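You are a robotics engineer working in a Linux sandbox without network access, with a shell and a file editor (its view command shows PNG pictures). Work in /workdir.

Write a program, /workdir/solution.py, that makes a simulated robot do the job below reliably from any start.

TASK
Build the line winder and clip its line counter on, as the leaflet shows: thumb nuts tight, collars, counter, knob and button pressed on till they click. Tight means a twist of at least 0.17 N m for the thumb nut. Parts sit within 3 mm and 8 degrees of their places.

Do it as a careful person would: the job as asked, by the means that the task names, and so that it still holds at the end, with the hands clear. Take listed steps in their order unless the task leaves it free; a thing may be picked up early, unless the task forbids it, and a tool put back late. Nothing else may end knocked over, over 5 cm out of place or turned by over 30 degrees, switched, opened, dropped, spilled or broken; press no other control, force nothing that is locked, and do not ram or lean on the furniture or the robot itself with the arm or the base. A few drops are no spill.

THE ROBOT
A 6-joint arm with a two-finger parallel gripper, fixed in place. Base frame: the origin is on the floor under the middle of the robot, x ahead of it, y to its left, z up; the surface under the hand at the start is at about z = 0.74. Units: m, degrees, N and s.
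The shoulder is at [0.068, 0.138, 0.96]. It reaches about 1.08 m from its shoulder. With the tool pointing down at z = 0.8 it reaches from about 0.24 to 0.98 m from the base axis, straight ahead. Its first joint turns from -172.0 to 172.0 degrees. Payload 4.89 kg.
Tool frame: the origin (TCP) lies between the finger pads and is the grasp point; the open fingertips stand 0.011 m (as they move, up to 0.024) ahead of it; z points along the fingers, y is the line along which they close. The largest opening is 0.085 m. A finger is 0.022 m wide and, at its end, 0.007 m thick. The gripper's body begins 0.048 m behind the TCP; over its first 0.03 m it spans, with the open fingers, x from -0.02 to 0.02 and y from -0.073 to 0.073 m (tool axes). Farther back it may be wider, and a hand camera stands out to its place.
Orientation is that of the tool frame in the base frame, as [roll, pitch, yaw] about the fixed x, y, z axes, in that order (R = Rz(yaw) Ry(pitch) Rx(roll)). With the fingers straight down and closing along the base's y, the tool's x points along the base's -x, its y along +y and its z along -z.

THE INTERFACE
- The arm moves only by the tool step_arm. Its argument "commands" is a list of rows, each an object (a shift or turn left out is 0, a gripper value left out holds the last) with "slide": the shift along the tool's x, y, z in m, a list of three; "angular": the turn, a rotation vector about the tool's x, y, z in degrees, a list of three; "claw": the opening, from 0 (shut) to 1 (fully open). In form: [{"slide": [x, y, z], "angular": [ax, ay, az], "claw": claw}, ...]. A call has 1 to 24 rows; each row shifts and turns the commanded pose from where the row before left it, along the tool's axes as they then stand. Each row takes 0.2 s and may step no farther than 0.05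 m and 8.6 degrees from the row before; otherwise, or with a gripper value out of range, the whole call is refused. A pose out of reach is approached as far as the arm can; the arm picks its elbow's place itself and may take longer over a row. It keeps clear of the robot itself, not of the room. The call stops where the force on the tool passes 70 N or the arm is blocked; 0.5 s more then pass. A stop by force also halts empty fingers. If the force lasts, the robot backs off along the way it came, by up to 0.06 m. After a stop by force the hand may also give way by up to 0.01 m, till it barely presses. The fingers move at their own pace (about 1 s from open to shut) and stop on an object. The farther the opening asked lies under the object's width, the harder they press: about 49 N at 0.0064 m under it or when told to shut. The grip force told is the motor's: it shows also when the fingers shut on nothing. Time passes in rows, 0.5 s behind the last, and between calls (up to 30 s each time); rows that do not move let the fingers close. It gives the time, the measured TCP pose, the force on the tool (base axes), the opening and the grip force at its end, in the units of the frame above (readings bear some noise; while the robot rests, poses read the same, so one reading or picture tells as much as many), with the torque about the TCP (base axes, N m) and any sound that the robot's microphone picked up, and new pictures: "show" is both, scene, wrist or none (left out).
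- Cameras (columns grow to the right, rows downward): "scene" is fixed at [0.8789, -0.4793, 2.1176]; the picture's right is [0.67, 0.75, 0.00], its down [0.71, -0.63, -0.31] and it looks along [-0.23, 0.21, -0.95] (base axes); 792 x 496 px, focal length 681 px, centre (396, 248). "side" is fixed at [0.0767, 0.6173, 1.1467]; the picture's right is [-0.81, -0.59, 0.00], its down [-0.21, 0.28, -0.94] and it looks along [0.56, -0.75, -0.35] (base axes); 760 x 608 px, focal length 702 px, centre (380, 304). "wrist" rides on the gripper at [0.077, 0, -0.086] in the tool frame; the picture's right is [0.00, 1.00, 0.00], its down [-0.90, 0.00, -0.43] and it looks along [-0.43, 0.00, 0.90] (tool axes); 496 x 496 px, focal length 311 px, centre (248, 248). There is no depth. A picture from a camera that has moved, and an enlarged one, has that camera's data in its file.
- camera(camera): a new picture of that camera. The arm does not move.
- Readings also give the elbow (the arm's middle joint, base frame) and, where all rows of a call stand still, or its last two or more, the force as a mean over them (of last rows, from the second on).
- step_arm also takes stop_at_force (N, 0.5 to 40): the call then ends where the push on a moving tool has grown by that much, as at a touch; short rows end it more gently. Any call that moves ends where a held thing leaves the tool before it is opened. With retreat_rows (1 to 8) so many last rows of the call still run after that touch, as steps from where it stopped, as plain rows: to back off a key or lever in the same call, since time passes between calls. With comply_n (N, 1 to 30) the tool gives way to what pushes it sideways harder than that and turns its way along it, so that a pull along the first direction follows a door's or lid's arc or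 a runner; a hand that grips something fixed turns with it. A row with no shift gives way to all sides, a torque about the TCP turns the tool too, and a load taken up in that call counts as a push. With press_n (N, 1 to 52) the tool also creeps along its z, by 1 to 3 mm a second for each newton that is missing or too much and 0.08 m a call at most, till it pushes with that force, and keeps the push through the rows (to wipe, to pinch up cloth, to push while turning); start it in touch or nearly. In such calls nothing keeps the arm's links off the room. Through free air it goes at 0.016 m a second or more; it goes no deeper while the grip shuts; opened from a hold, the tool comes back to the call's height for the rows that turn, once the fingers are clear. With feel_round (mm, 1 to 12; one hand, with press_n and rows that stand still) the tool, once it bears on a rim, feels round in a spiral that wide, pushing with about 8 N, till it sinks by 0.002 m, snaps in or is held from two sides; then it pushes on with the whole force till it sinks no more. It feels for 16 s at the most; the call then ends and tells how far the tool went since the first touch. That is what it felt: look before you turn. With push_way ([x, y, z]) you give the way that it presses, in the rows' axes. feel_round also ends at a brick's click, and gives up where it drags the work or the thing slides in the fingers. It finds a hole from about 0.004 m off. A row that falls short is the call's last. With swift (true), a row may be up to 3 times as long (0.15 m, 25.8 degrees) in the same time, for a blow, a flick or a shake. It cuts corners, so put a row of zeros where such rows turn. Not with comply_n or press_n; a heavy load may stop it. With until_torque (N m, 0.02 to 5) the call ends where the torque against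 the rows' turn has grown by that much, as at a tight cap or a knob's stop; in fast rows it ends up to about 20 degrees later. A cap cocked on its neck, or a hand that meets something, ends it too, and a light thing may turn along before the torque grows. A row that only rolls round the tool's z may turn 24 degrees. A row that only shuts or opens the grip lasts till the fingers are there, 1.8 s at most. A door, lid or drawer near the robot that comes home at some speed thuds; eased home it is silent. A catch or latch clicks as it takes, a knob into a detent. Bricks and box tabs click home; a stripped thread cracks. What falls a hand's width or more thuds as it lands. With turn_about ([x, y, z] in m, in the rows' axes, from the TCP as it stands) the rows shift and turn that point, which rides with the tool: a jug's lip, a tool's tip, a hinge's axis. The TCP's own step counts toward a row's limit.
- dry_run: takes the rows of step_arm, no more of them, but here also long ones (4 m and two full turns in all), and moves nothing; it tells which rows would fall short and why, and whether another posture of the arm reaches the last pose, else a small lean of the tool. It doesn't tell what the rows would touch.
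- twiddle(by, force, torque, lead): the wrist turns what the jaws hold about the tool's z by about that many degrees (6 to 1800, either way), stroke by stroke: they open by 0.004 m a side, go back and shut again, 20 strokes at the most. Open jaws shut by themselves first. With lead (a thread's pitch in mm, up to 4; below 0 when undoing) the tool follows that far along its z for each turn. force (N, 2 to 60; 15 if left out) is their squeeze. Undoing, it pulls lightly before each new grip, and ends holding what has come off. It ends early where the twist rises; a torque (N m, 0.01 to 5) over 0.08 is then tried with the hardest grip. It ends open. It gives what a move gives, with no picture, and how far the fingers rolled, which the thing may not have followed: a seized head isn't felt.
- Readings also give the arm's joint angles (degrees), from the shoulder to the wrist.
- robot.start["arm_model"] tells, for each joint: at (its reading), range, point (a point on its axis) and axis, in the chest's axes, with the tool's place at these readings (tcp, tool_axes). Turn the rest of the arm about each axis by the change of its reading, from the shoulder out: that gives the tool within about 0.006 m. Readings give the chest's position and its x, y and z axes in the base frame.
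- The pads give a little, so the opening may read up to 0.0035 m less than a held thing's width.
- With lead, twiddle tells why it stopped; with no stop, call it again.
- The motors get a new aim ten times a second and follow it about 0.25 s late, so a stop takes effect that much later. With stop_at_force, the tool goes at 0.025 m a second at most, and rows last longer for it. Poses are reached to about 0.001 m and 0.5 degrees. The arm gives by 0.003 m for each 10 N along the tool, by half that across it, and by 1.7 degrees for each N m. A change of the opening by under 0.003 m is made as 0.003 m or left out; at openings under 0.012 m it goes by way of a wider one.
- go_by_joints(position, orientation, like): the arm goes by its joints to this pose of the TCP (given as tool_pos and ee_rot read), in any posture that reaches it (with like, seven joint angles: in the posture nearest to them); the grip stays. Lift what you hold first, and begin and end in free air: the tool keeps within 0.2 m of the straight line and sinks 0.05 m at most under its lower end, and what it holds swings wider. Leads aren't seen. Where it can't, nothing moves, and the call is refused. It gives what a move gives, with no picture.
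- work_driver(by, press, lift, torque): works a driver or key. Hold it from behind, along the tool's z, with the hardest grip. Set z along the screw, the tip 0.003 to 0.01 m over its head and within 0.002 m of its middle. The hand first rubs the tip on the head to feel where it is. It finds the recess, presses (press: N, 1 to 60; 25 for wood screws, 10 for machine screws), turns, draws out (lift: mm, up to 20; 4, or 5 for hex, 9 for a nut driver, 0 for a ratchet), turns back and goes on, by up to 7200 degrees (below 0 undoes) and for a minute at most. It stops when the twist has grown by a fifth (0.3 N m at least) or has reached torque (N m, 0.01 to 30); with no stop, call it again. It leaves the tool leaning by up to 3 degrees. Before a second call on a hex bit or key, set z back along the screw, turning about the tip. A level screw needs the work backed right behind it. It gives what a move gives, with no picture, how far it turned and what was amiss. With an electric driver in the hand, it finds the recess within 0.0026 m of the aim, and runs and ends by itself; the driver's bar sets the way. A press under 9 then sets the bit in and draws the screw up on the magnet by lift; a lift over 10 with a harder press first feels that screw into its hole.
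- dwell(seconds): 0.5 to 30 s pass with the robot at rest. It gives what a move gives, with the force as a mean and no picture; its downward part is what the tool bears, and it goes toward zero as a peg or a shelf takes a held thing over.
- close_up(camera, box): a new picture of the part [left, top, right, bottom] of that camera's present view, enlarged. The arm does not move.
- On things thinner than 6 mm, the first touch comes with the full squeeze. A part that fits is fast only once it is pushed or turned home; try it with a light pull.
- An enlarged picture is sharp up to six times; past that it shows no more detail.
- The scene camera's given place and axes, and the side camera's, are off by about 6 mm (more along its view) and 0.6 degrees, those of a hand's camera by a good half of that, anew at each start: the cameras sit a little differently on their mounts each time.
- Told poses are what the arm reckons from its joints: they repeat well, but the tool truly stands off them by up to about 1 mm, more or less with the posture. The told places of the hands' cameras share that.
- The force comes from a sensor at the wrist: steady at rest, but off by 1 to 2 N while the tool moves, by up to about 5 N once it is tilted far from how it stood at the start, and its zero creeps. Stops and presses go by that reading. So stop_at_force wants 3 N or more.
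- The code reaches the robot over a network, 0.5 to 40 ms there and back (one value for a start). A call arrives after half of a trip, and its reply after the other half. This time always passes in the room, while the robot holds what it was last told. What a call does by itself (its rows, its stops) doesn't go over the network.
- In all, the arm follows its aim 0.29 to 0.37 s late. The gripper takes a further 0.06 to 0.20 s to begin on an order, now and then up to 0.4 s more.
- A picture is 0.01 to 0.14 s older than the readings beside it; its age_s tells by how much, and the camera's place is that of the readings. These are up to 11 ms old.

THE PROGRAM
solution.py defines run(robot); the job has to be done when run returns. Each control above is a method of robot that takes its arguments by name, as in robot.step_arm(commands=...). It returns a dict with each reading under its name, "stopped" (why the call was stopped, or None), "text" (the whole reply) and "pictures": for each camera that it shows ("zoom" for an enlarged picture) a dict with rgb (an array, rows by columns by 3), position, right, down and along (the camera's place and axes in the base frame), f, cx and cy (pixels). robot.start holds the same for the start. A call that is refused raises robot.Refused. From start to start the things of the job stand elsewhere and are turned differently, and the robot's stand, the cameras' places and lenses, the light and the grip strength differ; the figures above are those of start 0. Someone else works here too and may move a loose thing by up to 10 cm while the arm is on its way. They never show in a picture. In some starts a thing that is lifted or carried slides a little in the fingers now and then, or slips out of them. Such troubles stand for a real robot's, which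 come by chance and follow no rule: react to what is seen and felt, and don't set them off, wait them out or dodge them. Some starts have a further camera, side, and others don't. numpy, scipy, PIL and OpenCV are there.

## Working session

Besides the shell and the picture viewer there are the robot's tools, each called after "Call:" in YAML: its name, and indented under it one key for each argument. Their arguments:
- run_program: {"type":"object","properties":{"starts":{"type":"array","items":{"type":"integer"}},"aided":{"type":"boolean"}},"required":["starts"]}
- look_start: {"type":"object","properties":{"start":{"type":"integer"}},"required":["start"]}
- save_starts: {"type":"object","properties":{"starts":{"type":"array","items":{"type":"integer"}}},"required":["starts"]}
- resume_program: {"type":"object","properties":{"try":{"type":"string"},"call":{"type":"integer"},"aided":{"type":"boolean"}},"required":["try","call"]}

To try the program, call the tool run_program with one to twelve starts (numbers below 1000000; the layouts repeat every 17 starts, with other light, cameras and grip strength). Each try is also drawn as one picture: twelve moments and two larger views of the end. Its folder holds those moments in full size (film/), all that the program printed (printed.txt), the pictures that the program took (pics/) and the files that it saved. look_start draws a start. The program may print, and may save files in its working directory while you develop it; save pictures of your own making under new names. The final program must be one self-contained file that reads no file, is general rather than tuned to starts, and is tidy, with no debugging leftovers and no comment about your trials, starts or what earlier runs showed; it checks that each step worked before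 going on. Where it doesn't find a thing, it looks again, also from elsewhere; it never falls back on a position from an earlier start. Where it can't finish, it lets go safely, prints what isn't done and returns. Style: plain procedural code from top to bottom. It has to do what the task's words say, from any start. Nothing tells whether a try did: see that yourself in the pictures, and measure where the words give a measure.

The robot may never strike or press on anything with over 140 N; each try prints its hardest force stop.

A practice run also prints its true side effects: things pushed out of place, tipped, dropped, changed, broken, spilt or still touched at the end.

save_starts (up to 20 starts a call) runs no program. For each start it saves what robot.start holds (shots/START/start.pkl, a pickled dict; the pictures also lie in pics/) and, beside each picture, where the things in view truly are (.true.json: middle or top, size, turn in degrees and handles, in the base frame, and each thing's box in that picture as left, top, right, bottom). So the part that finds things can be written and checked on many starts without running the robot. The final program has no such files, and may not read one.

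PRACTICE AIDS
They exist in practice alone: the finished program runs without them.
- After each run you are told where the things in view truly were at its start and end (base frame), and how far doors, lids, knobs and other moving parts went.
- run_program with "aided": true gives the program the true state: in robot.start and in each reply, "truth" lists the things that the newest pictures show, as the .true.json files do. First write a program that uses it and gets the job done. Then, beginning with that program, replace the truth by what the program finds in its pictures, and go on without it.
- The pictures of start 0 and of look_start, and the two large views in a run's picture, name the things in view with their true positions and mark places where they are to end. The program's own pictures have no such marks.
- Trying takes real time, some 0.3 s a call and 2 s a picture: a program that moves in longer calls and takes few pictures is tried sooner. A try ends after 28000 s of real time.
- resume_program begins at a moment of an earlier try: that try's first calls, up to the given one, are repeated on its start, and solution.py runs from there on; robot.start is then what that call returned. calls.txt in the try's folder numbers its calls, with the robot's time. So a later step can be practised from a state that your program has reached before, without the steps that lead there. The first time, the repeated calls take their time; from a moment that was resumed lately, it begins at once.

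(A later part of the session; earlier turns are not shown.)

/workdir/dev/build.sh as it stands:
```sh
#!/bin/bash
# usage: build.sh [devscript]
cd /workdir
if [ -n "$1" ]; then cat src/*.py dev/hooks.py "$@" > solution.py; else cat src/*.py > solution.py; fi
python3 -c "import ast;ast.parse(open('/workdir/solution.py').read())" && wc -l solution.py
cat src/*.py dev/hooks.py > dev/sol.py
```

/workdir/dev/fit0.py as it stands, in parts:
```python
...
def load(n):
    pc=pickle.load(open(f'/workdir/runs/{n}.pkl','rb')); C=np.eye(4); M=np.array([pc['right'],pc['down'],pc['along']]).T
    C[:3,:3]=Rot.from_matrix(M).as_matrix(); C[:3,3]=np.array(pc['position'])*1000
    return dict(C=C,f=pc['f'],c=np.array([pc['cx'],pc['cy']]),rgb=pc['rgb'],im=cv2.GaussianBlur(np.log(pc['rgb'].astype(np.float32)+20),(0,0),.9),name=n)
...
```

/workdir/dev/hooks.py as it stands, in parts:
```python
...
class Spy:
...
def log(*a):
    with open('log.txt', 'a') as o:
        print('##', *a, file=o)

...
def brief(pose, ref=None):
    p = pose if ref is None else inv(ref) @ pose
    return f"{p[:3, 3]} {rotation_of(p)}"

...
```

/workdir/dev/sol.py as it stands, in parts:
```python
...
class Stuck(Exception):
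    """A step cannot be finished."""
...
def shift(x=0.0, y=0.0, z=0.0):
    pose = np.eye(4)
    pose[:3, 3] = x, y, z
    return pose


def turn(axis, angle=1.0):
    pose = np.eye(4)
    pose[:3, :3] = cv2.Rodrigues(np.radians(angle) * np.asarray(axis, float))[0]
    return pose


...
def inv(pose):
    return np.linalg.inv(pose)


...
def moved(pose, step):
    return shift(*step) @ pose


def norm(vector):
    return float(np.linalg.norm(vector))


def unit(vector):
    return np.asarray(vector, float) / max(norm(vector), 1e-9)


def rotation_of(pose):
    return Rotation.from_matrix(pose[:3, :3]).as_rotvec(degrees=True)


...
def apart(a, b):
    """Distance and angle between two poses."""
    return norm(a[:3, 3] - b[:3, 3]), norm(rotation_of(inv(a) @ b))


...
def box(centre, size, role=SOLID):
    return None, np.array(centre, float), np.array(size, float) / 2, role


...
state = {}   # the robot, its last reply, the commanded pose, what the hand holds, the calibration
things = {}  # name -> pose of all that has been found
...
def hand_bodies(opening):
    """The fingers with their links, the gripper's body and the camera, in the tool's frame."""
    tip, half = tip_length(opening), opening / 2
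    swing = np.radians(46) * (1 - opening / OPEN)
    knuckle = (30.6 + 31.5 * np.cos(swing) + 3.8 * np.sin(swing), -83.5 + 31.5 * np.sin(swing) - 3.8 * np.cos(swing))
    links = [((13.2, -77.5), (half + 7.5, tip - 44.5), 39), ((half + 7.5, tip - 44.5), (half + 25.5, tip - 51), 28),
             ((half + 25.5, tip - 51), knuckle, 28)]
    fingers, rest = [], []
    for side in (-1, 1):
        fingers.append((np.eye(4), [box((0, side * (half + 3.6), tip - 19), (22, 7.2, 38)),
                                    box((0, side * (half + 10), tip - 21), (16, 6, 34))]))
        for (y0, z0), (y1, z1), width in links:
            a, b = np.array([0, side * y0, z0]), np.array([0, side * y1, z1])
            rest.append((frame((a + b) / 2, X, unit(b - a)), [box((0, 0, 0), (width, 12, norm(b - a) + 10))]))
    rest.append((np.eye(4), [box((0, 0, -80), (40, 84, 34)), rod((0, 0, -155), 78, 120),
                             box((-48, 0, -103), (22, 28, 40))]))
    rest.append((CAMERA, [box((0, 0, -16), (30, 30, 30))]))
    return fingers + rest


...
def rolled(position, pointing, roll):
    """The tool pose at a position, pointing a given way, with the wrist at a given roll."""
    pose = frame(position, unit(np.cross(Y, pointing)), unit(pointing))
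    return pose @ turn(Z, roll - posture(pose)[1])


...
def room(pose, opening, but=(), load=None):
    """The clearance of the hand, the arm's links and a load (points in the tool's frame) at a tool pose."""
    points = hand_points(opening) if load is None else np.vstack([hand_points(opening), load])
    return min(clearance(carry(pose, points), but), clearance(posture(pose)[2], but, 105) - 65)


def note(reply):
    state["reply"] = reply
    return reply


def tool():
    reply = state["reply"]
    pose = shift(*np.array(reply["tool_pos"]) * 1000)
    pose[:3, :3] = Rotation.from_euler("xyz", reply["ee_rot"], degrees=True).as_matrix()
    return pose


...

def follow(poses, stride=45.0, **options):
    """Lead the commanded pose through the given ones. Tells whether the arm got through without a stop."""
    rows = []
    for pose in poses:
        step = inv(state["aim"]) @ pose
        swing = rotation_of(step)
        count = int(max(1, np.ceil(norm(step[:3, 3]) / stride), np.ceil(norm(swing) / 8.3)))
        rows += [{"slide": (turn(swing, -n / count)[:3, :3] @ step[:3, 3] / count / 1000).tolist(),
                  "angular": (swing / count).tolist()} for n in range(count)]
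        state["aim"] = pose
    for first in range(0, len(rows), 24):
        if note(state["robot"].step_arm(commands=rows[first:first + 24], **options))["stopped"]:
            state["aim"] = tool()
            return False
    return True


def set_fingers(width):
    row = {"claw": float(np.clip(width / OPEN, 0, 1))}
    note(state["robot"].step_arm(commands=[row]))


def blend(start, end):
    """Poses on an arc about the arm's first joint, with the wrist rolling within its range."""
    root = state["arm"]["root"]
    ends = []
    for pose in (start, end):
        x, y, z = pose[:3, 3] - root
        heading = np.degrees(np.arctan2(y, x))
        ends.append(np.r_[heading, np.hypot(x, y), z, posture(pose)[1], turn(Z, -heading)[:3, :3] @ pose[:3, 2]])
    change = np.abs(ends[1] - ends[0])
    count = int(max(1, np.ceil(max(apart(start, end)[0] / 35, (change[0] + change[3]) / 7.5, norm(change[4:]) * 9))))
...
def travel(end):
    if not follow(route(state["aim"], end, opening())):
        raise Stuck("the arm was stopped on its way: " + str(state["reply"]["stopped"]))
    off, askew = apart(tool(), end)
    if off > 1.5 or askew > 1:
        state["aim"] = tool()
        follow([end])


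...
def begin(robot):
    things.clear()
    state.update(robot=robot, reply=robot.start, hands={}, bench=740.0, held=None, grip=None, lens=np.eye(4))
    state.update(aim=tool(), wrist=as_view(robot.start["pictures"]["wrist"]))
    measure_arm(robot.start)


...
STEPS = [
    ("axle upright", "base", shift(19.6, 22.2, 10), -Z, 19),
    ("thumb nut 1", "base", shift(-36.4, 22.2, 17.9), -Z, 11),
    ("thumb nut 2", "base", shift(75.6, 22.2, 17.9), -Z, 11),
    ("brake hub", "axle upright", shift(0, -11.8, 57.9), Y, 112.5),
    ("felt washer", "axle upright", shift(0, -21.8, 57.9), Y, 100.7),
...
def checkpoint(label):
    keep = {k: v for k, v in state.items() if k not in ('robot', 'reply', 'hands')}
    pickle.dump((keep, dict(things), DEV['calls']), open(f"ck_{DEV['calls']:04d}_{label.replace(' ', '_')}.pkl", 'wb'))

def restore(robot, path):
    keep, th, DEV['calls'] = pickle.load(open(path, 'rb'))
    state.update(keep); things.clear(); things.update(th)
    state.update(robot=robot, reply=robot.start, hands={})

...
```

```bash
cd /workdir; cat > dev/short.py <<'EOF'
import sys,re
for l in open(sys.argv[1]+'/log.txt'):
    l=re.sub(r' \| (joint angles|elbow|joints allow[^:]*|chest position|chest axes): \[[^|]*\]','',l.rstrip())
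    l=l.replace('tool_pos: ','').replace('ee_rot: ','').replace('grip_width','w').replace('grasp_force','g').replace('ft_torque','T').replace('force:','F').replace('time: ','t')
    m=re.match(r'\[(\d+)\]',l)
    if m: n=int(m.group(1))
    if int(sys.argv[2])<=n<=int(sys.argv[3]): print(l if not l.startswith('    ') else l[2:], end='\n' if not m or 'camera' in l else '')
EOF
python3 dev/short.py runs/008_start0 29 47;python3 dev/short.py runs/008_start0 66 76; cat > dev/ov.py <<'EOF'
import sys,glob,cv2,numpy as np,os
d=sys.argv[1]; lo=int(sys.argv[2]); hi=int(sys.argv[3]); cols=int(sys.argv[4]) if len(sys.argv)>4 else 4; size=int(sys.argv[5]) if len(sys.argv)>5 else 400
pat=sys.argv[6] if len(sys.argv)>6 else ''
fs=[f for f in sorted(glob.glob(d+'/ov/*.jpg')) if lo<=int(os.path.basename(f)[:4])<=hi and pat in f]
ims=[cv2.resize(cv2.imread(f),(size,size),interpolation=cv2.INTER_AREA) for f in fs]
while len(ims)%cols: ims.append(ims[0]*0)
cv2.imwrite('/workdir/m0.png',np.vstack([np.hstack(ims[k:k+cols]) for k in range(0,len(ims),cols)]))
EOF
python3 dev/ov.py runs/008_start0 0 100; ls runs/008_start0/pics | tail -3
```

```text
[29] step_arm {'commands': 1}  t50.7 | [0.6337, 0.2612, 0.8265] | [-180.0, 0.0, 85.1] | F [-0.3, 0.6, 0.0] | T: [-0.07, -0.04, 0.02] | w: 0.0406 | g: 0.0
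[30] step_arm {'commands': 5, 'stop_at_force': 7}  t52.3 | [0.6336, 0.2614, 0.8029] | [-180.0, 0.0, 85.1] | F [0.0, -0.5, 0.0] | T: [0.06, 0.0, -0.01] | w: 0.0406 | g: 0.0
[31] step_arm {'commands': 1}  t53.1 | [0.6337, 0.2614, 0.8015] | [180.0, 0.0, 84.6] | F [-0.2, -0.4, 0.2] | T: [0.05, -0.03, 0.0] | w: 0.0406 | g: 0.0
[32] step_arm {'commands': 1}  t53.9 | [0.6342, 0.2618, 0.8017] | [180.0, 0.0, 84.6] | F [-0.1, -0.5, -0.1] | T: [0.07, -0.01, -0.01] | w: 0.0406 | g: 0.0
[33] step_arm {'commands': 1}  t54.6 | [0.6343, 0.2618, 0.8018] | [180.0, 0.0, 84.6] | F [-0.3, -0.3, 0.1] | T: [0.04, -0.02, 0.01] | w: 0.0406 | g: 0.0
[34] step_arm {'commands': 1}  t55.4 | [0.6337, 0.2612, 0.8007] | [180.0, 0.0, 84.6] | F [0.4, -0.6, -0.1] | T: [0.08, 0.05, -0.01] | w: 0.0406 | g: 0.0
[35] step_arm {'commands': 1}  t56.2 | [0.6338, 0.2613, 0.8017] | [180.0, 0.0, 85.1] | F [0.3, -0.3, -0.1] | T: [0.03, 0.06, -0.01] | w: 0.0406 | g: 0.1
[36] step_arm {'commands': 1}  t57.6 | [0.6337, 0.2612, 0.8017] | [180.0, 0.0, 85.1] | F [-0.2, -0.4, -0.1] | mean F [0.09, -0.29, 0.35] | T: [0.0, -0.02, -0.03] | w: 0.032 | g: 48.5
## gripped axle upright 32.0 31.7 [-0.2 -0.4 -0.1] 48.5
[37] step_arm {'commands': 2}  t58.6 | [0.6333, 0.2613, 0.8314] | [180.0, 0.0, 85.1] | F [-0.1, 0.0, -2.7] | T: [0.01, -0.02, -0.01] | w: 0.032 | g: 49.1
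[38] step_arm {'commands': 17}  t63.0 | [0.5918, -0.1032, 0.8387] | [180.0, 0.0, 90.1] | F [0.6, -0.2, -2.5] | T: [0.02, 0.08, 0.01] | w: 0.032 | g: 49.1
[39] camera {'camera': 'wrist'}
## in hand axle upright fit 0.65 [ 1.17 -0.07  0.28] [-0.04 -0.51 -0.16]
[40] close_up {'camera': 'wrist', 'box': [33, 0, 467, 434]}
## host axle upright fit 0.89 [-0.26  0.38 -0.48] [-0.04 -0.02  0.05]
[41] step_arm {'commands': 4}  t64.6 | [0.5927, -0.0592, 0.8361] | [180.0, -0.6, 90.6] | F [0.7, -0.1, -1.9] | T: [0.01, 0.11, -0.01] | w: 0.032 | g: 48.8
[42] step_arm {'commands': 1}  t65.4 | [0.5925, -0.0594, 0.8331] | [-180.0, -0.7, 90.1] | F [0.8, 0.3, -1.7] | T: [-0.04, 0.11, 0.01] | w: 0.032 | g: 48.7
[43] step_arm {'commands': 1}  t66.2 | [0.5915, -0.0586, 0.8331] | [-179.9, 0.1, 90.1] | F [0.4, -0.3, -1.9] | T: [0.04, 0.06, 0.01] | w: 0.032 | g: 48.7
[44] step_arm {'commands': 1}  t66.9 | [0.5928, -0.0597, 0.8332] | [-179.9, -0.6, 90.1] | F [0.5, 0.0, -2.5] | T: [0.0, 0.08, 0.01] | w: 0.032 | g: 49.4
[45] step_arm {'commands': 1}  t67.7 | [0.5927, -0.0597, 0.8332] | [-179.9, -0.6, 90.1] | F [0.5, -0.2, -2.2] | T: [0.02, 0.08, 0.0] | w: 0.032 | g: 48.9
[46] step_arm {'commands': 1}  t68.5 | [0.5917, -0.0588, 0.8324] | [179.8, -0.3, 90.6] | F [0.0, -0.8, -2.8] | T: [0.12, 0.0, 0.0] | w: 0.032 | g: 48.6
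## entry [ 0.47 -0.64  0.68] [-0.25 -0.16 -0.39] [ 0.  -0.8 -2.8]
[47] step_arm {'commands': 5, 'stop_at_force': 8}  t70.4 | [0.5922, -0.0589, 0.812] | [179.8, -0.3, 90.6] | F [-0.1, -0.5, -1.9] | T: [0.09, 0.0, 0.0] | w: 0.032 | g: 49.0 | stopped in row 5: the force on the tool changed by as much as was asked; the commanded pose now lies on the row's line, as far along as the tool got
## pushed False left 0.4197311163896634 [ 0.38 -0.14 -0.42] [-0.25 -0.16 -0.39] [-0.1 -0.5 -1.9]
[66] step_arm {'commands': 3}  t91.5 | [0.5349, -0.0581, 0.8014] | [179.5, -0.3, 149.7] | F [0.3, -0.3, 0.0] | T: [0.04, 0.05, 0.01] | w: 0.024 | g: 48.5
[67] step_arm {'commands': 1}  t92.3 | [0.5353, -0.0579, 0.7994] | [179.5, -0.3, 149.7] | F [0.2, -0.6, 0.1] | T: [0.07, 0.02, 0.01] | w: 0.024 | g: 49.2
[68] step_arm {'commands': 1}  t93.1 | [0.535, -0.0578, 0.7982] | [179.5, -0.3, 149.7] | F [0.3, -0.5, 0.0] | T: [0.06, 0.05, 0.0] | w: 0.024 | g: 48.9
[69] step_arm {'commands': 1}  t93.9 | [0.5358, -0.0587, 0.7991] | [179.5, -0.3, 149.7] | F [0.1, -0.3, -0.3] | T: [0.04, 0.01, 0.0] | w: 0.024 | g: 49.2
[70] step_arm {'commands': 1}  t94.7 | [0.535, -0.0577, 0.7991] | [179.6, 0.2, 149.7] | F [0.6, 0.0, -0.5] | T: [-0.01, 0.08, 0.0] | w: 0.024 | g: 48.7
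[71] step_arm {'commands': 1}  t95.5 | [0.5354, -0.058, 0.7986] | [179.5, -0.3, 150.2] | F [0.2, -0.1, -0.5] | T: [0.01, 0.04, 0.0] | w: 0.024 | g: 48.5
## entry [-0.02  0.09  0.2 ] [ 0.01  0.12 -0.4 ] [ 0.2 -0.1 -0.5]
[72] step_arm {'commands': 3, 'stop_at_force': 8}  t96.7 | [0.5353, -0.0579, 0.7913] | [179.5, -0.3, 150.2] | F [0.6, -0.2, 1.8] | T: [0.04, 0.05, 0.01] | w: 0.024 | g: 48.8 | stopped in row 3: the force on the tool changed by as much as was asked; the commanded pose now lies on the row's line, as far along as the tool got
## pushed False left 6.005476101557522 [ 0.13  0.18 -6.  ] [ 0.01  0.12 -0.4 ] [ 0.6 -0.2  1.8]
[73] twiddle {'by': 720, 'force': 20, 'torque': 0.2, 'lead': 1.0}  t159.7 | [0.5346, -0.0589, 0.7988] | [179.0, -0.4, 100.1] | F [-9.2, -1.6, 10.3] | mean F [-7.8, -0.88, 7.49] | T: [-0.02, -0.54, -0.03] | w: 0.0563 | g: 0.0 | fingers rolled: 391.0 | strokes: 7
## t159.7
[0.5346, -0.0589, 0.7988]
[179.0, -0.4, 100.1]
F [-9.2, -1.6, 10.3]
mean F [-7.8, -0.88, 7.49]
T: [-0.02, -0.54, -0.03]
w: 0.0563
g: 0.0
joint angles: [-23.8, 18.5, 0.0, 127.2, 146.2, 89.1, 56.1]
elbow: [0.1859, -0.048, 1.3631]
chest position: [-0.0004, 0.0001, 0.9602]
chest axes: [[1.0, 0.0, 0.0004], [0.0, 1.0, 0.0], [-0.0004, 0.0, 1.0]]
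fingers rolled: 391.0
strokes: 7
## 13.5053599087943
[74] step_arm {'commands': 1}  t160.9 | [0.5373, -0.0591, 0.7991] | [178.6, -0.1, 100.1] | F [-0.8, 0.5, 9.6] | mean F [-3.61, 0.14, 10.03] | T: [-0.03, -0.51, 0.03] | w: 0.0454 | g: 1.2
[75] step_arm {'commands': 1}  t161.7 | [0.5366, -0.0583, 0.8253] | [179.6, -0.4, 100.1] | F [-0.2, -0.3, -0.6] | T: [0.03, -0.03, -0.01] | w: 0.0451 | g: 0.1
[76] close_up {'camera': 'wrist', 'box': [185, 197, 313, 325]}
080_zoom.png
093_zoom.json
093_zoom.png
```

View /workdir/m0.png

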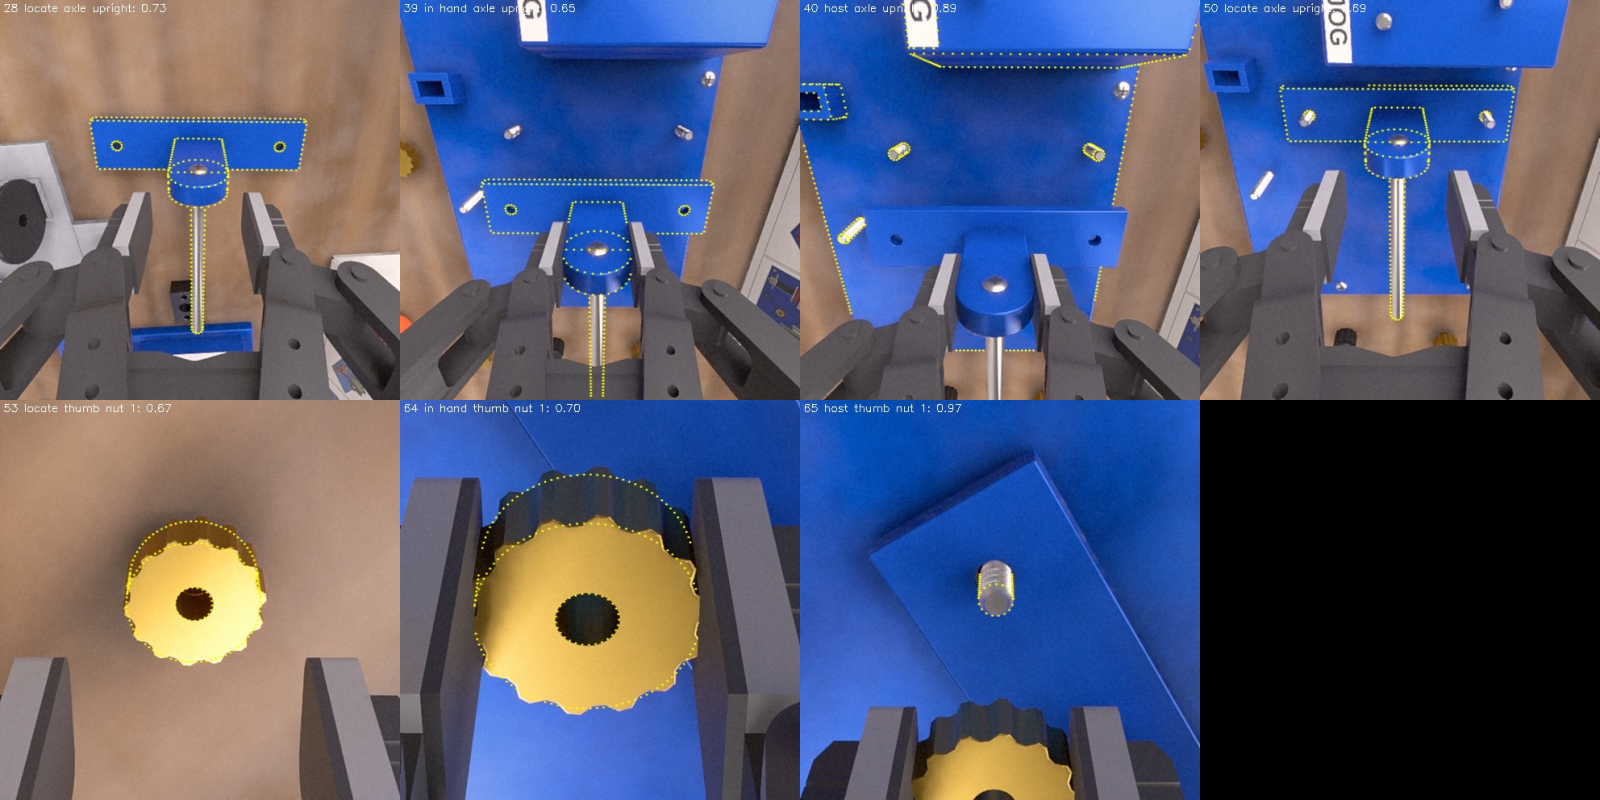

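```bash
cd /workdir; cat > dev/x4.py <<'EOF'
def run(robot):
    robot = Spy(robot); begin(robot)
    p = rolled((560, -60, 880), -Z, 30); travel(p)
    def show(tag): print(tag, 'aim', brief(state['aim'], p), '| is', brief(tool(), p), state['reply']['joint angles'])
    show('0')
    for i in range(1, 13): follow([moved(p, (0.2 * i, 0, 0))]); show('x')
    for i in range(1, 9): follow([moved(p, (2.4, 0, -0.3 * i))]); show('z')
    q = state['aim']
    for i in range(1, 9): follow([q @ turn(Y, 0.15 * i)]); show('ry')
    for i in range(3):
        follow([moved(p, 10 * Z)]); follow([p]); show('back')
    for i in range(1, 7):
        follow([moved(p, -5 * i * Z)], stride=5, stop_at_force=8); show('down')
EOF
dev/build.sh dev/x4.py
```

```text
1104 solution.py
```

Call:
run_program:
  starts: [0]

```text
start 0: the program ran to its end; ended at 34 s after 41 calls; force stops 0; side effects: none; picture: runs/009_start0/film.png
truly, at the start (base frame, m): axle upright middle [0.629, 0.211, 0.777], turned 85.0 degrees; brake hub middle [0.654, -0.496, 0.768], turned 0.0 degrees; felt washer middle [0.654, -0.544, 0.764], turned 0.0 degrees; braid spool middle [0.63, -0.422, 0.79], turned 0.0 degrees; brass spacer middle [0.586, -0.493, 0.756], turned 0.0 degrees; drive disc middle [0.456, 0.135, 0.769], turned -90.0 degrees; empty take-up spool middle [0.486, 0.228, 0.773], turned -90.0 degrees; counter rail middle [0.44, -0.479, 0.752], turned -130.0 degrees; counter shoe middle [0.844, -0.407, 0.751], turned 25.0 degrees; line guide middle [0.562, 0.182, 0.779], turned -90.0 degrees; tool block middle [0.609, 0.11, 0.747], turned -90.0 degrees; axle collar middle [0.586, -0.543, 0.759], turned 0.0 degrees; shaft collar middle [0.508, 0.135, 0.757],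 turned -90.0 degrees; clip-on line counter middle [0.367, -0.263, 0.758], turned 121.0 degrees; thumb nut middle [0.365, 0.154, 0.747], turned -165.0 degrees; thumb nut middle [0.642, -0.301, 0.747], turned -132.0 degrees
truly, at the end (base frame, m): axle upright middle [0.629, 0.211, 0.777], turned 85.0 degrees; brake hub middle [0.654, -0.496, 0.768], turned 0.0 degrees; felt washer middle [0.654, -0.544, 0.764], turned 0.0 degrees; braid spool middle [0.63, -0.422, 0.79], turned 0.0 degrees; brass spacer middle [0.586, -0.493, 0.756], turned 0.0 degrees; drive disc middle [0.456, 0.135, 0.769], turned -90.0 degrees; empty take-up spool middle [0.486, 0.228, 0.773], turned -90.0 degrees; counter rail middle [0.44, -0.479, 0.752], turned -130.0 degrees; counter shoe middle [0.844, -0.407, 0.751], turned 25.0 degrees; line guide middle [0.562, 0.182, 0.779], turned -90.0 degrees; tool block middle [0.609, 0.11, 0.747], turned -90.0 degrees; axle collar middle [0.586, -0.543, 0.759], turned 0.0 degrees; shaft collar middle [0.508, 0.135, 0.757], turned -90.0 degrees; clip-on line counter middle [0.367, -0.263, 0.758], turned 121.0 degrees; thumb nut middle [0.365, 0.154, 0.747], turned -165.0 degrees; thumb nut middle [0.642, -0.301, 0.747], turned -132.0 degrees
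18.2, 130.5, 90.0, 30.2]
z aim [-1.47  1.9   2.1 ] [ 0.  0. -0.] | is [-1.28  2.8   1.8 ] [ 0.   -0.   -0.08] [-22.1, 12.3, 0.0, 118.2, 130.5, 90.0, 30.2]
z aim [-1.47  1.9   2.4 ] [ 0.  0. -0.] | is [-1.28  2.8   1.8 ] [ 0.   -0.   -0.08] [-22.1, 12.3, 0.0, 118.2, 130.5, 90.0, 30.2]
ry aim [-1.47  1.9   2.4 ] [ 0.    0.15 -0.  ] | is [-1.28  2.8   1.8 ] [ 0.   -0.   -0.08] [-22.1, 12.3, 0.0, 118.2, 130.5, 90.0, 30.2]
ry aim [-1.47  1.9   2.4 ] [ 0.   0.3 -0. ] | is [-1.28  2.8   1.8 ] [ 0.   -0.   -0.08] [-22.1, 12.3, 0.0, 118.2, 130.5, 90.0, 30.2]
ry aim [-1.47  1.9   2.4 ] [ 0.    0.45 -0.  ] | is [-1.28  2.8   1.8 ] [ 0.1   0.5  -0.08] [-22.1, 12.5, 0.0, 117.9, 129.8, 89.8, 30.1]
ry aim [-1.47  1.9   2.4 ] [ 0.   0.6 -0. ] | is [-1.34  2.88  1.8 ] [ 0.1   0.5  -0.08] [-22.1, 12.5, 0.0, 117.9, 129.8, 89.8, 30.1]
ry aim [-1.47  1.9   2.4 ] [ 0.    0.75 -0.  ] | is [-1.34  2.88  1.8 ] [ 0.1   0.5  -0.08] [-22.1, 12.5, 0.0, 117.9, 129.8, 89.8, 30.1]
ry aim [-1.47  1.9   2.4 ] [ 0.   0.9 -0. ] | is [-1.32  3.02  2.6 ] [ 0.2   1.   -0.08] [-22.2, 12.7, 0.0, 117.6, 129.3, 89.7, 30.0]
ry aim [-1.47  1.9   2.4 ] [ 0.    1.05 -0.  ] | is [-1.26  2.94  2.7 ] [ 0.2   1.   -0.08] [-22.2, 12.7, 0.0, 117.6, 129.3, 89.7, 30.0]
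ry aim [-1.47  1.9   2.4 ] [0.  1.2 0. ] | is [-1.26  2.94  2.7 ] [ 0.2   1.   -0.08] [-22.2, 12.7, 0.0, 117.6, 129.3, 89.7, 30.0]
back aim [ 0. -0.  0.] [ 0.  0. -0.] | is [ 0.26  0.32 -0.3 ] [ 0.    0.1  -0.08] [-22.2, 11.8, 0.0, 118.5, 130.2, 90.0, 30.0]
back aim [ 0. -0.  0.] [ 0.  0. -0.] | is [0.38 0.17 0.  ] [ 0.    0.1  -0.08] [-22.2, 11.8, 0.0, 118.5, 130.3, 90.0, 30.0]
back aim [ 0. -0.  0.] [ 0.  0. -0.] | is [ 0.21  0.54 -0.6 ] [ 0.    0.1  -0.08] [-22.2, 11.7, 0.0, 118.5, 130.2, 90.0, 30.0]
down aim [ 0. -0.  5.] [ 0.  0. -0.] | is [0.18 0.26 4.7 ] [ 0.1   0.1  -0.08] [-22.2, 12.3, 0.0, 118.8, 131.0, 90.0, 30.0]
down aim [ 0. -0. 10.] [ 0.  0. -0.] | is [0.27 0.46 9.7 ] [ 0.    0.1  -0.08] [-22.2, 12.8, 0.0, 119.1, 131.9, 90.0, 30.0]
down aim [ 0. -0. 15.] [ 0.  0. -0.] | is [ 0.21  0.54 15.  ] [ 0.    0.1  -0.08] [-22.2, 13.4, 0.0, 119.4, 132.7, 90.0, 30.0]
down aim [ 0. -0. 20.] [ 0.  0. -0.] | is [ 0.05  0.42 19.3 ] [ 0.1   0.1  -0.08] [-22.2, 13.8, 0.0, 119.7, 133.4, 90.0, 30.0]
down aim [ 0. -0. 25.] [ 0.  0. -0.] | is [ 0.33  0.38 24.8 ] [ 0.1   0.1  -0.08] [-22.2, 14.4, 0.0, 120.0, 134.3, 90.0, 30.0]
down aim [ 0. -0. 30.] [ 0.  0. -0.] | is [ 0.04  0.28 29.7 ] [ 0.1   0.1  -0.08] [-22.2, 15.0, 0.0, 120.2, 135.1, 90.0, 30.0]
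```

View /workdir/runs/008_start0/film.png

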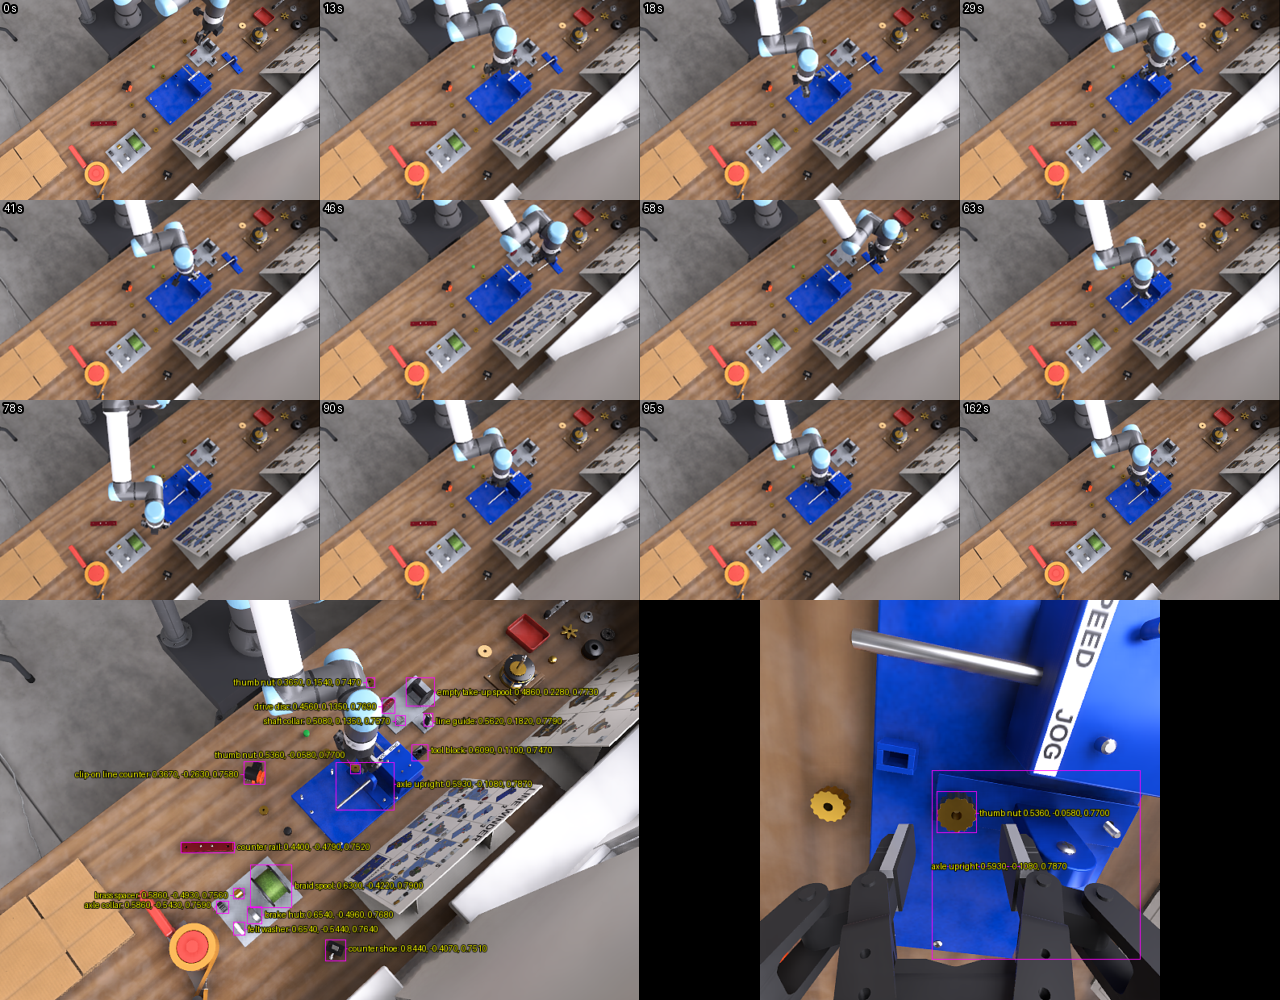

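```bash
cd /workdir; grep -E '^\[' runs/009_start0/log.txt | wc -l; grep -o 'tool_pos: [^|]*| ee_rot: [^|]*' runs/009_start0/log.txt | head -22 | cut -c11-; python3 dev/short.py runs/008_start0 54 60
```

```text
41
[0.5602, -0.0603, 0.8805] | ee_rot: [-180.0, 0.1, 127.8] 
[0.5601, -0.0594, 0.8803] | ee_rot: [-180.0, 0.0, 127.8] 
[0.5601, -0.0595, 0.8804] | ee_rot: [-180.0, 0.0, 127.8] 
[0.5601, -0.0595, 0.8804] | ee_rot: [-180.0, 0.0, 127.8] 
[0.561, -0.06, 0.8802] | ee_rot: [-180.0, 0.0, 127.8] 
[0.5611, -0.06, 0.8803] | ee_rot: [-180.0, 0.0, 127.8] 
[0.5611, -0.06, 0.8803] | ee_rot: [-180.0, 0.0, 127.8] 
[0.5616, -0.0594, 0.8803] | ee_rot: [-180.0, 0.0, 127.8] 
[0.5616, -0.0594, 0.8803] | ee_rot: [-180.0, 0.0, 127.8] 
[0.5616, -0.0594, 0.8803] | ee_rot: [-180.0, 0.0, 127.8] 
[0.5616, -0.0594, 0.8803] | ee_rot: [-180.0, 0.0, 127.8] 
[0.5624, -0.0601, 0.8802] | ee_rot: [-180.0, 0.0, 127.8] 
[0.5631, -0.0594, 0.8802] | ee_rot: [-180.0, 0.0, 127.8] 
[0.563, -0.0595, 0.8802] | ee_rot: [-180.0, 0.0, 127.8] 
[0.563, -0.0592, 0.8792] | ee_rot: [-180.0, 0.0, 127.8] 
[0.563, -0.0592, 0.8793] | ee_rot: [-180.0, 0.0, 127.8] 
[0.563, -0.0592, 0.8793] | ee_rot: [-180.0, 0.0, 127.8] 
[0.563, -0.0592, 0.8793] | ee_rot: [-180.0, 0.0, 127.8] 
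[0.563, -0.0593, 0.8781] | ee_rot: [-180.0, 0.0, 127.8] 
[0.563, -0.0593, 0.8782] | ee_rot: [-180.0, 0.0, 127.8] 
[0.563, -0.0593, 0.8782] | ee_rot: [-180.0, 0.0, 127.8] 
[0.563, -0.0593, 0.8782] | ee_rot: [-180.0, 0.0, 127.8] 
[54] step_arm {'commands': 1}  t78.4 | [0.6401, -0.3006, 0.7924] | [-179.9, -0.2, 134.8] | F [0.1, 0.1, 0.0] | T: [-0.02, 0.02, 0.01] | w: 0.0323 | g: 0.0
[55] step_arm {'commands': 5, 'stop_at_force': 7}  t80.0 | [0.6399, -0.3004, 0.7682] | [-179.9, -0.1, 134.8] | F [0.0, -0.6, 0.8] | T: [0.09, 0.0, 0.0] | w: 0.0323 | g: 0.0
[56] step_arm {'commands': 1}  t80.8 | [0.6401, -0.3002, 0.7674] | [-179.9, -0.1, 134.8] | F [-0.1, -0.7, 0.5] | T: [0.1, -0.01, 0.01] | w: 0.0323 | g: 0.0
[57] step_arm {'commands': 1}  t81.6 | [0.6407, -0.3008, 0.7686] | [-179.9, -0.2, 134.8] | F [-0.3, -0.1, 0.2] | T: [0.0, -0.04, -0.01] | w: 0.0323 | g: 0.1
[58] step_arm {'commands': 1}  t82.3 | [0.6422, -0.301, 0.7685] | [-179.9, -0.2, 135.3] | F [0.5, -0.1, -0.2] | T: [0.02, 0.07, 0.0] | w: 0.0323 | g: 0.0
[59] step_arm {'commands': 1}  t83.1 | [0.6414, -0.3003, 0.7686] | [-180.0, 0.4, 134.8] | F [0.5, -0.6, 0.1] | T: [0.09, 0.08, -0.01] | w: 0.0323 | g: 0.1
[60] step_arm {'commands': 1}  t83.9 | [0.6409, -0.3008, 0.7675] | [179.6, -0.2, 135.3] | F [0.2, -0.2, 0.3] | T: [0.03, 0.04, 0.0] | w: 0.0323 | g: 0.0
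```

```bash
cd /workdir; python3 - <<'EOF'
p='src/c_arm.py'; s=open(p).read()
a=s.index('def follow('); b=s.index('def set_fingers')
s=s[:a]+'''def follow(poses, stride=45.0, **options):
    """Lead the commanded pose through the given ones. Tells whether the arm got through without a stop."""
    rows, start = [], state["aim"]
    for pose in poses:
        step = inv(state["aim"]) @ pose
        swing = rotation_of(step)
        count = int(max(1, np.ceil(norm(step[:3, 3]) / stride), np.ceil(norm(swing) / 8.3)))
        rows += [{"slide": (turn(swing, -n / count)[:3, :3] @ step[:3, 3] / count / 1000).tolist(),
                  "angular": (swing / count).tolist()} for n in range(count)]
        state["aim"] = pose
    for first in range(0, len(rows), 24):
        if note(state["robot"].step_arm(commands=rows[first:first + 24], **options))["stopped"]:
            line = unit(poses[-1][:3, 3] - start[:3, 3])
            straight = len(poses) == 1 and apart(start, poses[0])[1] < 0.01
            state["aim"] = moved(start, line * ((tool() - start)[:3, 3] @ line)) if straight else tool()
            return False
    return True


def settle(goal):
    """Go to a pose in free air. The arm lands within half of its smallest step; any more is corrected."""
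    for _ in range(3):
        if max(apart(state["aim"], goal)) > 0.01 and not follow([goal], stride=20):
            raise Stuck("the arm was stopped: " + str(state["reply"]["stopped"]))
        off = inv(tool()) @ goal
        if np.abs(off[:3, 3]).max() < 0.65 and np.abs(rotation_of(off)).max() < 0.35:
            return
        state["aim"] = tool() @ shift(*np.clip(off[:3, 3], -0.3, 0.3)) @ turn(np.clip(rotation_of(off), -0.15, 0.15))


'''+s[b:]
a=s.index('    off, askew = apart(tool(), end)')
s=s[:a]+'''    if apart(tool(), end)[0] > 1.5 or apart(tool(), end)[1] > 0.8:
        settle(end)


'''
s=s.replace("box((0, 0, -80), (40, 84, 34))","box((0, 0, -76), (40, 84, 42))")
open(p,'w').write(s)
EOF
cat > dev/o5.py <<'EOF'
import sys; sys.path.insert(0,'/workdir/dev')
from sol import *
st=pickle.load(open('/workdir/shots/0/start.pkl','rb'))
class R: start=st
begin(R); things['base']=B=shift(573,-80,740)
for name,host,seat,way,run in STEPS:
    seat=things[host]@seat
    if 'nut' in name:
        for h in (28.2,30.5):
          print(name,h,[int(room(seat@turn(Z,a)@shift(0,0,h)@turn(X,180),32.5,(name,))) for a in range(0,360,10)])
    things[name]=seat
EOF
cat > dev/x4.py <<'EOF'
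def run(robot):
    restore(Spy(robot), '/workdir/runs/008_start0/ck_0072_on_thumb_nut_1.pkl'); robot = state['robot']
    name = 'thumb nut 1'
    print([int(room(state['aim'] @ turn(Z, a), 32.5, (name,))) for a in range(-90, 91, 10)])
    def call(rows, **o):
        r = note(robot.step_arm(commands=rows, **o)); return r
    def roll(a, n): return [{'angular': [0, 0, a / n]}] * n
    def st(tag):
        r = state['reply']; print(tag, 'z %.1f yaw %.1f' % (tool()[2, 3], r['ee_rot'][2]), 'F', r['force'], 'T', r['ft_torque'], 'w', r['grip_width'], r['stopped'], [l for l in r['text'].split('\n') if 'sound' in l or 'heard' in l], r['time'])
    S = 60
    stroke = roll(S, 4) + [{'claw': 31 / 85}] + roll(-S, 3) + [{'slide': [0, 0, S / 360000]}, {'claw': 0}]
    for k in range(25):
        call(stroke * 2, until_torque=0.08); st(k)
        if state['reply']['stopped']: break
    checkpoint('rundown')
    for k in range(16):
        call(roll(3, 1) + [{}, {}]); st('slow')
        if abs(state['reply']['ft_torque'][2]) > 0.3: break
EOF
dev/build.sh dev/x4.py; python3 dev/o5.py
```

```text
1110 solution.py
thumb nut 1 28.2 [4, 4, 4, 4, 4, 4, 1, -3, -2, -1, -2, -3, 1, 1, 3, 3, 2, 3, 4, 4, 4, 4, 4, 4, 1, -3, -2, -1, -2, -3, 1, 1, 3, 3, 2, 3]
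thumb nut 1 30.5 [7, 7, 7, 7, 6, 4, 1, -3, -2, -1, -2, -3, 1, 1, 3, 3, 2, 3, 7, 7, 7, 7, 6, 4, 1, -3, -2, -1, -2, -3, 1, 1, 3, 3, 2, 3]
thumb nut 2 28.2 [-2, -3, -3, -2, -2, 1, 1, -3, -2, -1, -2, -3, 1, 4, 4, 0, -3, -3, -2, -3, -3, -2, -2, 1, 1, -3, -2, -1, -2, -3, 1, 4, 4, 0, -3, -3]
thumb nut 2 30.5 [-1, -2, -2, -2, 0, 1, 1, -3, -2, -1, -2, -3, 1, 4, 5, 0, -2, -2, -1, -2, -2, -2, 0, 1, 1, -3, -2, -1, -2, -3, 1, 4, 5, 0, -2, -2]
thumb nut 3 28.2 [4, 4, 4, 4, 4, 4, 4, 4, 4, 4, 2, 4, 3, 2, 4, 4, 4, 4, 4, 4, 4, 4, 4, 4, 4, 4, 4, 4, 2, 4, 3, 2, 4, 4, 4, 4]
thumb nut 3 30.5 [7, 7, 7, 7, 6, 5, 6, 6, 4, 4, 3, 4, 4, 2, 7, 7, 7, 7, 7, 7, 7, 7, 6, 5, 6, 6, 4, 4, 3, 4, 4, 2, 7, 7, 7, 7]
thumb nut 4 28.2 [4, 4, 4, 4, 4, 4, 4, 4, 5, 7, 5, 4, 4, 4, 4, 4, 4, 4, 4, 4, 4, 4, 4, 4, 4, 4, 5, 7, 5, 4, 4, 4, 4, 4, 4, 4]
thumb nut 4 30.5 [7, 7, 7, 7, 7, 7, 7, 7, 7, 8, 7, 7, 7, 7, 7, 7, 7, 7, 7, 7, 7, 7, 7, 7, 7, 7, 7, 8, 7, 7, 7, 7, 7, 7, 7, 7]
```

```bash
cd /workdir; python3 - <<'EOF'
p='dev/x4.py'; s=open(p).read()
s=s.replace("    S = 60\n","    S = 100\n    call([{'claw': 29 / 85}] + roll(-80, 4) + [{'claw': 0}]); st('ready')\n").replace("roll(S, 4) + [{'claw': 31 / 85}] + roll(-S, 3)","roll(S, 5) + [{'claw': 29 / 85}] + roll(-S, 5)").replace("+ [{'slide': [0, 0, S / 360000]}, {'claw': 0}]","+ [{'slide': [0, 0, S / 360000], 'claw': 29 / 85}, {'claw': 0}]").replace("stroke * 2","stroke").replace("range(25)","range(30)")
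open(p,'w').write(s)
EOF
sed -i 's/for h in (28.2,30.5)/for h in (31.5,33.5,36)/; s/32.5,(name/28.5,(name/; s/range(0,360,10)/range(0,180,10)/' dev/o5.py; dev/build.sh dev/x4.py; python3 dev/o5.py
```

```text
1111 solution.py
thumb nut 1 31.5 [7, 7, 7, 7, 7, 6, 1, -4, -2, -1, -2, -4, 1, 2, 4, 5, 4, 3]
thumb nut 1 33.5 [9, 9, 9, 9, 7, 6, 1, -4, -2, -1, -2, -4, 1, 4, 5, 6, 5, 4]
thumb nut 1 36 [11, 11, 11, 11, 7, 6, 2, -3, -2, -1, -2, -3, 2, 5, 7, 7, 7, 5]
thumb nut 2 31.5 [0, -1, -1, 0, 0, 2, 1, -4, -2, -1, -2, -4, 1, 6, 5, 0, -1, -1]
thumb nut 2 33.5 [0, 0, 0, 0, 1, 4, 1, -4, -2, -1, -2, -4, 1, 6, 5, 0, 0, 0]
thumb nut 2 36 [2, 2, 2, 2, 2, 5, 2, -3, -2, -1, -2, -3, 2, 6, 6, 2, 2, 2]
thumb nut 3 31.5 [7, 7, 7, 7, 7, 6, 7, 7, 6, 4, 5, 6, 6, 4, 7, 7, 7, 7]
thumb nut 3 33.5 [9, 9, 9, 9, 8, 7, 9, 8, 6, 5, 5, 7, 6, 4, 9, 9, 9, 9]
thumb nut 3 36 [11, 11, 11, 11, 9, 8, 9, 9, 7, 5, 6, 7, 7, 5, 9, 11, 11, 11]
thumb nut 4 31.5 [7, 7, 7, 7, 7, 7, 7, 7, 7, 8, 7, 7, 7, 7, 7, 7, 7, 7]
thumb nut 4 33.5 [9, 9, 9, 9, 9, 9, 9, 9, 9, 10, 9, 9, 9, 9, 9, 9, 9, 9]
thumb nut 4 36 [11, 11, 11, 11, 11, 11, 11, 11, 11, 11, 11, 11, 11, 11, 11, 11, 11, 11]
```

Call:
resume_program:
  try: "008_start0"
  call: 72

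```text
start 0: the program ran to its end; ended at 212 s after 36 calls; force stops 0; side effects: sp upright is still touched; picture: runs/010_start0/film.png
truly, at the start (base frame, m): axle upright middle [0.629, 0.211, 0.777], turned 85.0 degrees; brake hub middle [0.654, -0.496, 0.768], turned 0.0 degrees; felt washer middle [0.654, -0.544, 0.764], turned 0.0 degrees; braid spool middle [0.63, -0.422, 0.79], turned 0.0 degrees; brass spacer middle [0.586, -0.493, 0.756], turned 0.0 degrees; drive disc middle [0.456, 0.135, 0.769], turned -90.0 degrees; empty take-up spool middle [0.486, 0.228, 0.773], turned -90.0 degrees; counter rail middle [0.44, -0.479, 0.752], turned -130.0 degrees; counter shoe middle [0.844, -0.407, 0.751], turned 25.0 degrees; line guide middle [0.562, 0.182, 0.779], turned -90.0 degrees; tool block middle [0.609, 0.11, 0.747], turned -90.0 degrees; axle collar middle [0.586, -0.543, 0.759], turned 0.0 degrees; shaft collar middle [0.508, 0.135, 0.757], turned -90.0 degrees; clip-on line counter middle [0.367, -0.263, 0.758], turned 121.0 degrees; thumb nut middle [0.365, 0.154, 0.747], turned -165.0 degrees; thumb nut middle [0.642, -0.301, 0.747], turned -132.0 degrees
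truly, at the end (base frame, m): axle upright middle [0.593, -0.109, 0.787], turned 32.0 degrees; brake hub middle [0.654, -0.496, 0.768], turned 0.0 degrees; felt washer middle [0.654, -0.544, 0.764], turned 0.0 degrees; braid spool middle [0.63, -0.422, 0.79], turned 0.0 degrees; brass spacer middle [0.586, -0.493, 0.756], turned 0.0 degrees; drive disc middle [0.456, 0.135, 0.769], turned -90.0 degrees; empty take-up spool middle [0.486, 0.228, 0.773], turned -90.0 degrees; counter rail middle [0.44, -0.479, 0.752], turned -130.0 degrees; counter shoe middle [0.844, -0.407, 0.751], turned 25.0 degrees; line guide middle [0.562, 0.182, 0.779], turned -90.0 degrees; tool block middle [0.609, 0.11, 0.747], turned -90.0 degrees; axle collar middle [0.586, -0.543, 0.759], turned 0.0 degrees; shaft collar middle [0.508, 0.135, 0.757], turned -90.0 degrees; clip-on line counter middle [0.367, -0.263, 0.758], turned 121.0 degrees; thumb nut middle [0.365, 0.154, 0.747], turned -165.0 degrees; thumb nut middle [0.536, -0.058, 0.765], turned -120.0 degrees
] 130.9
7 z 789.7 yaw -129.9 F [2.0, -1.7, 0.7] T [0.0, -0.02, 0.01] w 0.024 None [] 135.2
8 z 789.2 yaw -129.9 F [1.4, -1.9, 0.2] T [0.03, -0.1, 0.01] w 0.024 None [] 139.3
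9 z 788.5 yaw -130.1 F [2.5, -2.4, 0.6] T [0.04, -0.02, 0.01] w 0.024 None [] 143.6
10 z 788.5 yaw -129.9 F [2.3, -1.0, 0.3] T [-0.1, -0.03, 0.01] w 0.024 None [] 147.9
11 z 788.4 yaw -129.7 F [1.6, -1.2, 0.7] T [-0.09, -0.02, 0.0] w 0.024 None [] 152.3
12 z 788.2 yaw -129.7 F [1.4, -2.2, 0.6] T [0.05, -0.07, 0.02] w 0.0237 None [] 156.5
13 z 788.0 yaw -130.1 F [2.4, -1.4, 0.6] T [-0.1, 0.0, 0.02] w 0.024 None [] 160.6
14 z 787.1 yaw -130.1 F [2.4, -1.9, -0.3] T [-0.01, 0.0, 0.0] w 0.0237 None [] 164.8
15 z 786.9 yaw -129.8 F [1.2, -1.5, 0.5] T [0.04, -0.09, 0.0] w 0.024 None [] 169.4
16 z 786.7 yaw -129.6 F [2.1, -1.8, 0.4] T [0.0, -0.04, 0.01] w 0.024 None [] 174.0
17 z 786.6 yaw -129.7 F [2.0, -2.1, -0.4] T [0.0, -0.06, -0.04] w 0.024 None [] 178.2
18 z 785.2 yaw -129.8 F [1.7, -1.3, 0.3] T [0.0, 0.0, 0.03] w 0.024 None [] 183.1
19 z 785.0 yaw -130.0 F [2.0, -2.1, -0.1] T [0.04, -0.01, 0.01] w 0.024 None [] 187.4
20 z 784.8 yaw -129.8 F [1.9, -1.6, -0.3] T [0.0, -0.05, 0.01] w 0.0237 None [] 191.8
21 z 784.5 yaw -130.1 F [1.9, -2.0, 0.2] T [0.01, 0.01, 0.0] w 0.0237 None [] 195.9
22 z 784.1 yaw 148.5 F [0.1, -0.3, -0.4] T [0.04, 0.03, 0.0] w 0.0294 stopped in row 6: the torque grew by the amount asked; the commanded pose is now the measured one [] 197.6
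slow z 784.1 yaw 145.2 F [0.3, -0.5, 0.1] T [0.06, 0.04, 0.0] w 0.0294 None [] 198.8
slow z 784.1 yaw 142.0 F [0.1, 0.4, -0.1] T [-0.07, 0.02, -0.01] w 0.0294 None [] 199.9
slow z 784.2 yaw 139.0 F [-0.1, -0.1, 0.0] T [0.01, -0.02, 0.0] w 0.0294 None [] 201.1
slow z 784.2 yaw 136.1 F [0.7, 0.2, 0.0] T [-0.04, 0.11, -0.01] w 0.0294 None [] 202.3
slow z 784.2 yaw 132.9 F [-0.1, -0.2, -0.2] T [0.02, -0.01, 0.0] w 0.0294 None [] 203.5
slow z 784.2 yaw 130.2 F [0.3, -0.1, -0.2] T [0.01, 0.06, 0.0] w 0.0294 None [] 204.7
slow z 784.2 yaw 127.2 F [0.3, -0.4, 0.1] T [0.05, 0.05, -0.01] w 0.0294 None [] 205.9
slow z 784.2 yaw 124.0 F [-0.2, 0.1, 0.1] T [-0.02, -0.02, -0.02] w 0.0294 None [] 207.1
slow z 784.2 yaw 121.0 F [0.0, 0.2, -0.5] T [-0.03, 0.01, -0.01] w 0.0294 None [] 208.2
slow z 784.2 yaw 118.1 F [-0.2, -0.8, -0.1] T [0.11, -0.02, 0.0] w 0.0294 None [] 209.4
slow z 784.2 yaw 115.1 F [-0.7, 2.1, -0.2] T [0.01, -0.05, 0.12] w 0.0294 None [] 210.6
slow z 784.1 yaw 112.7 F [-0.2, 7.2, 0.4] T [-0.14, -0.03, 0.31] w 0.0294 None [] 211.8
```

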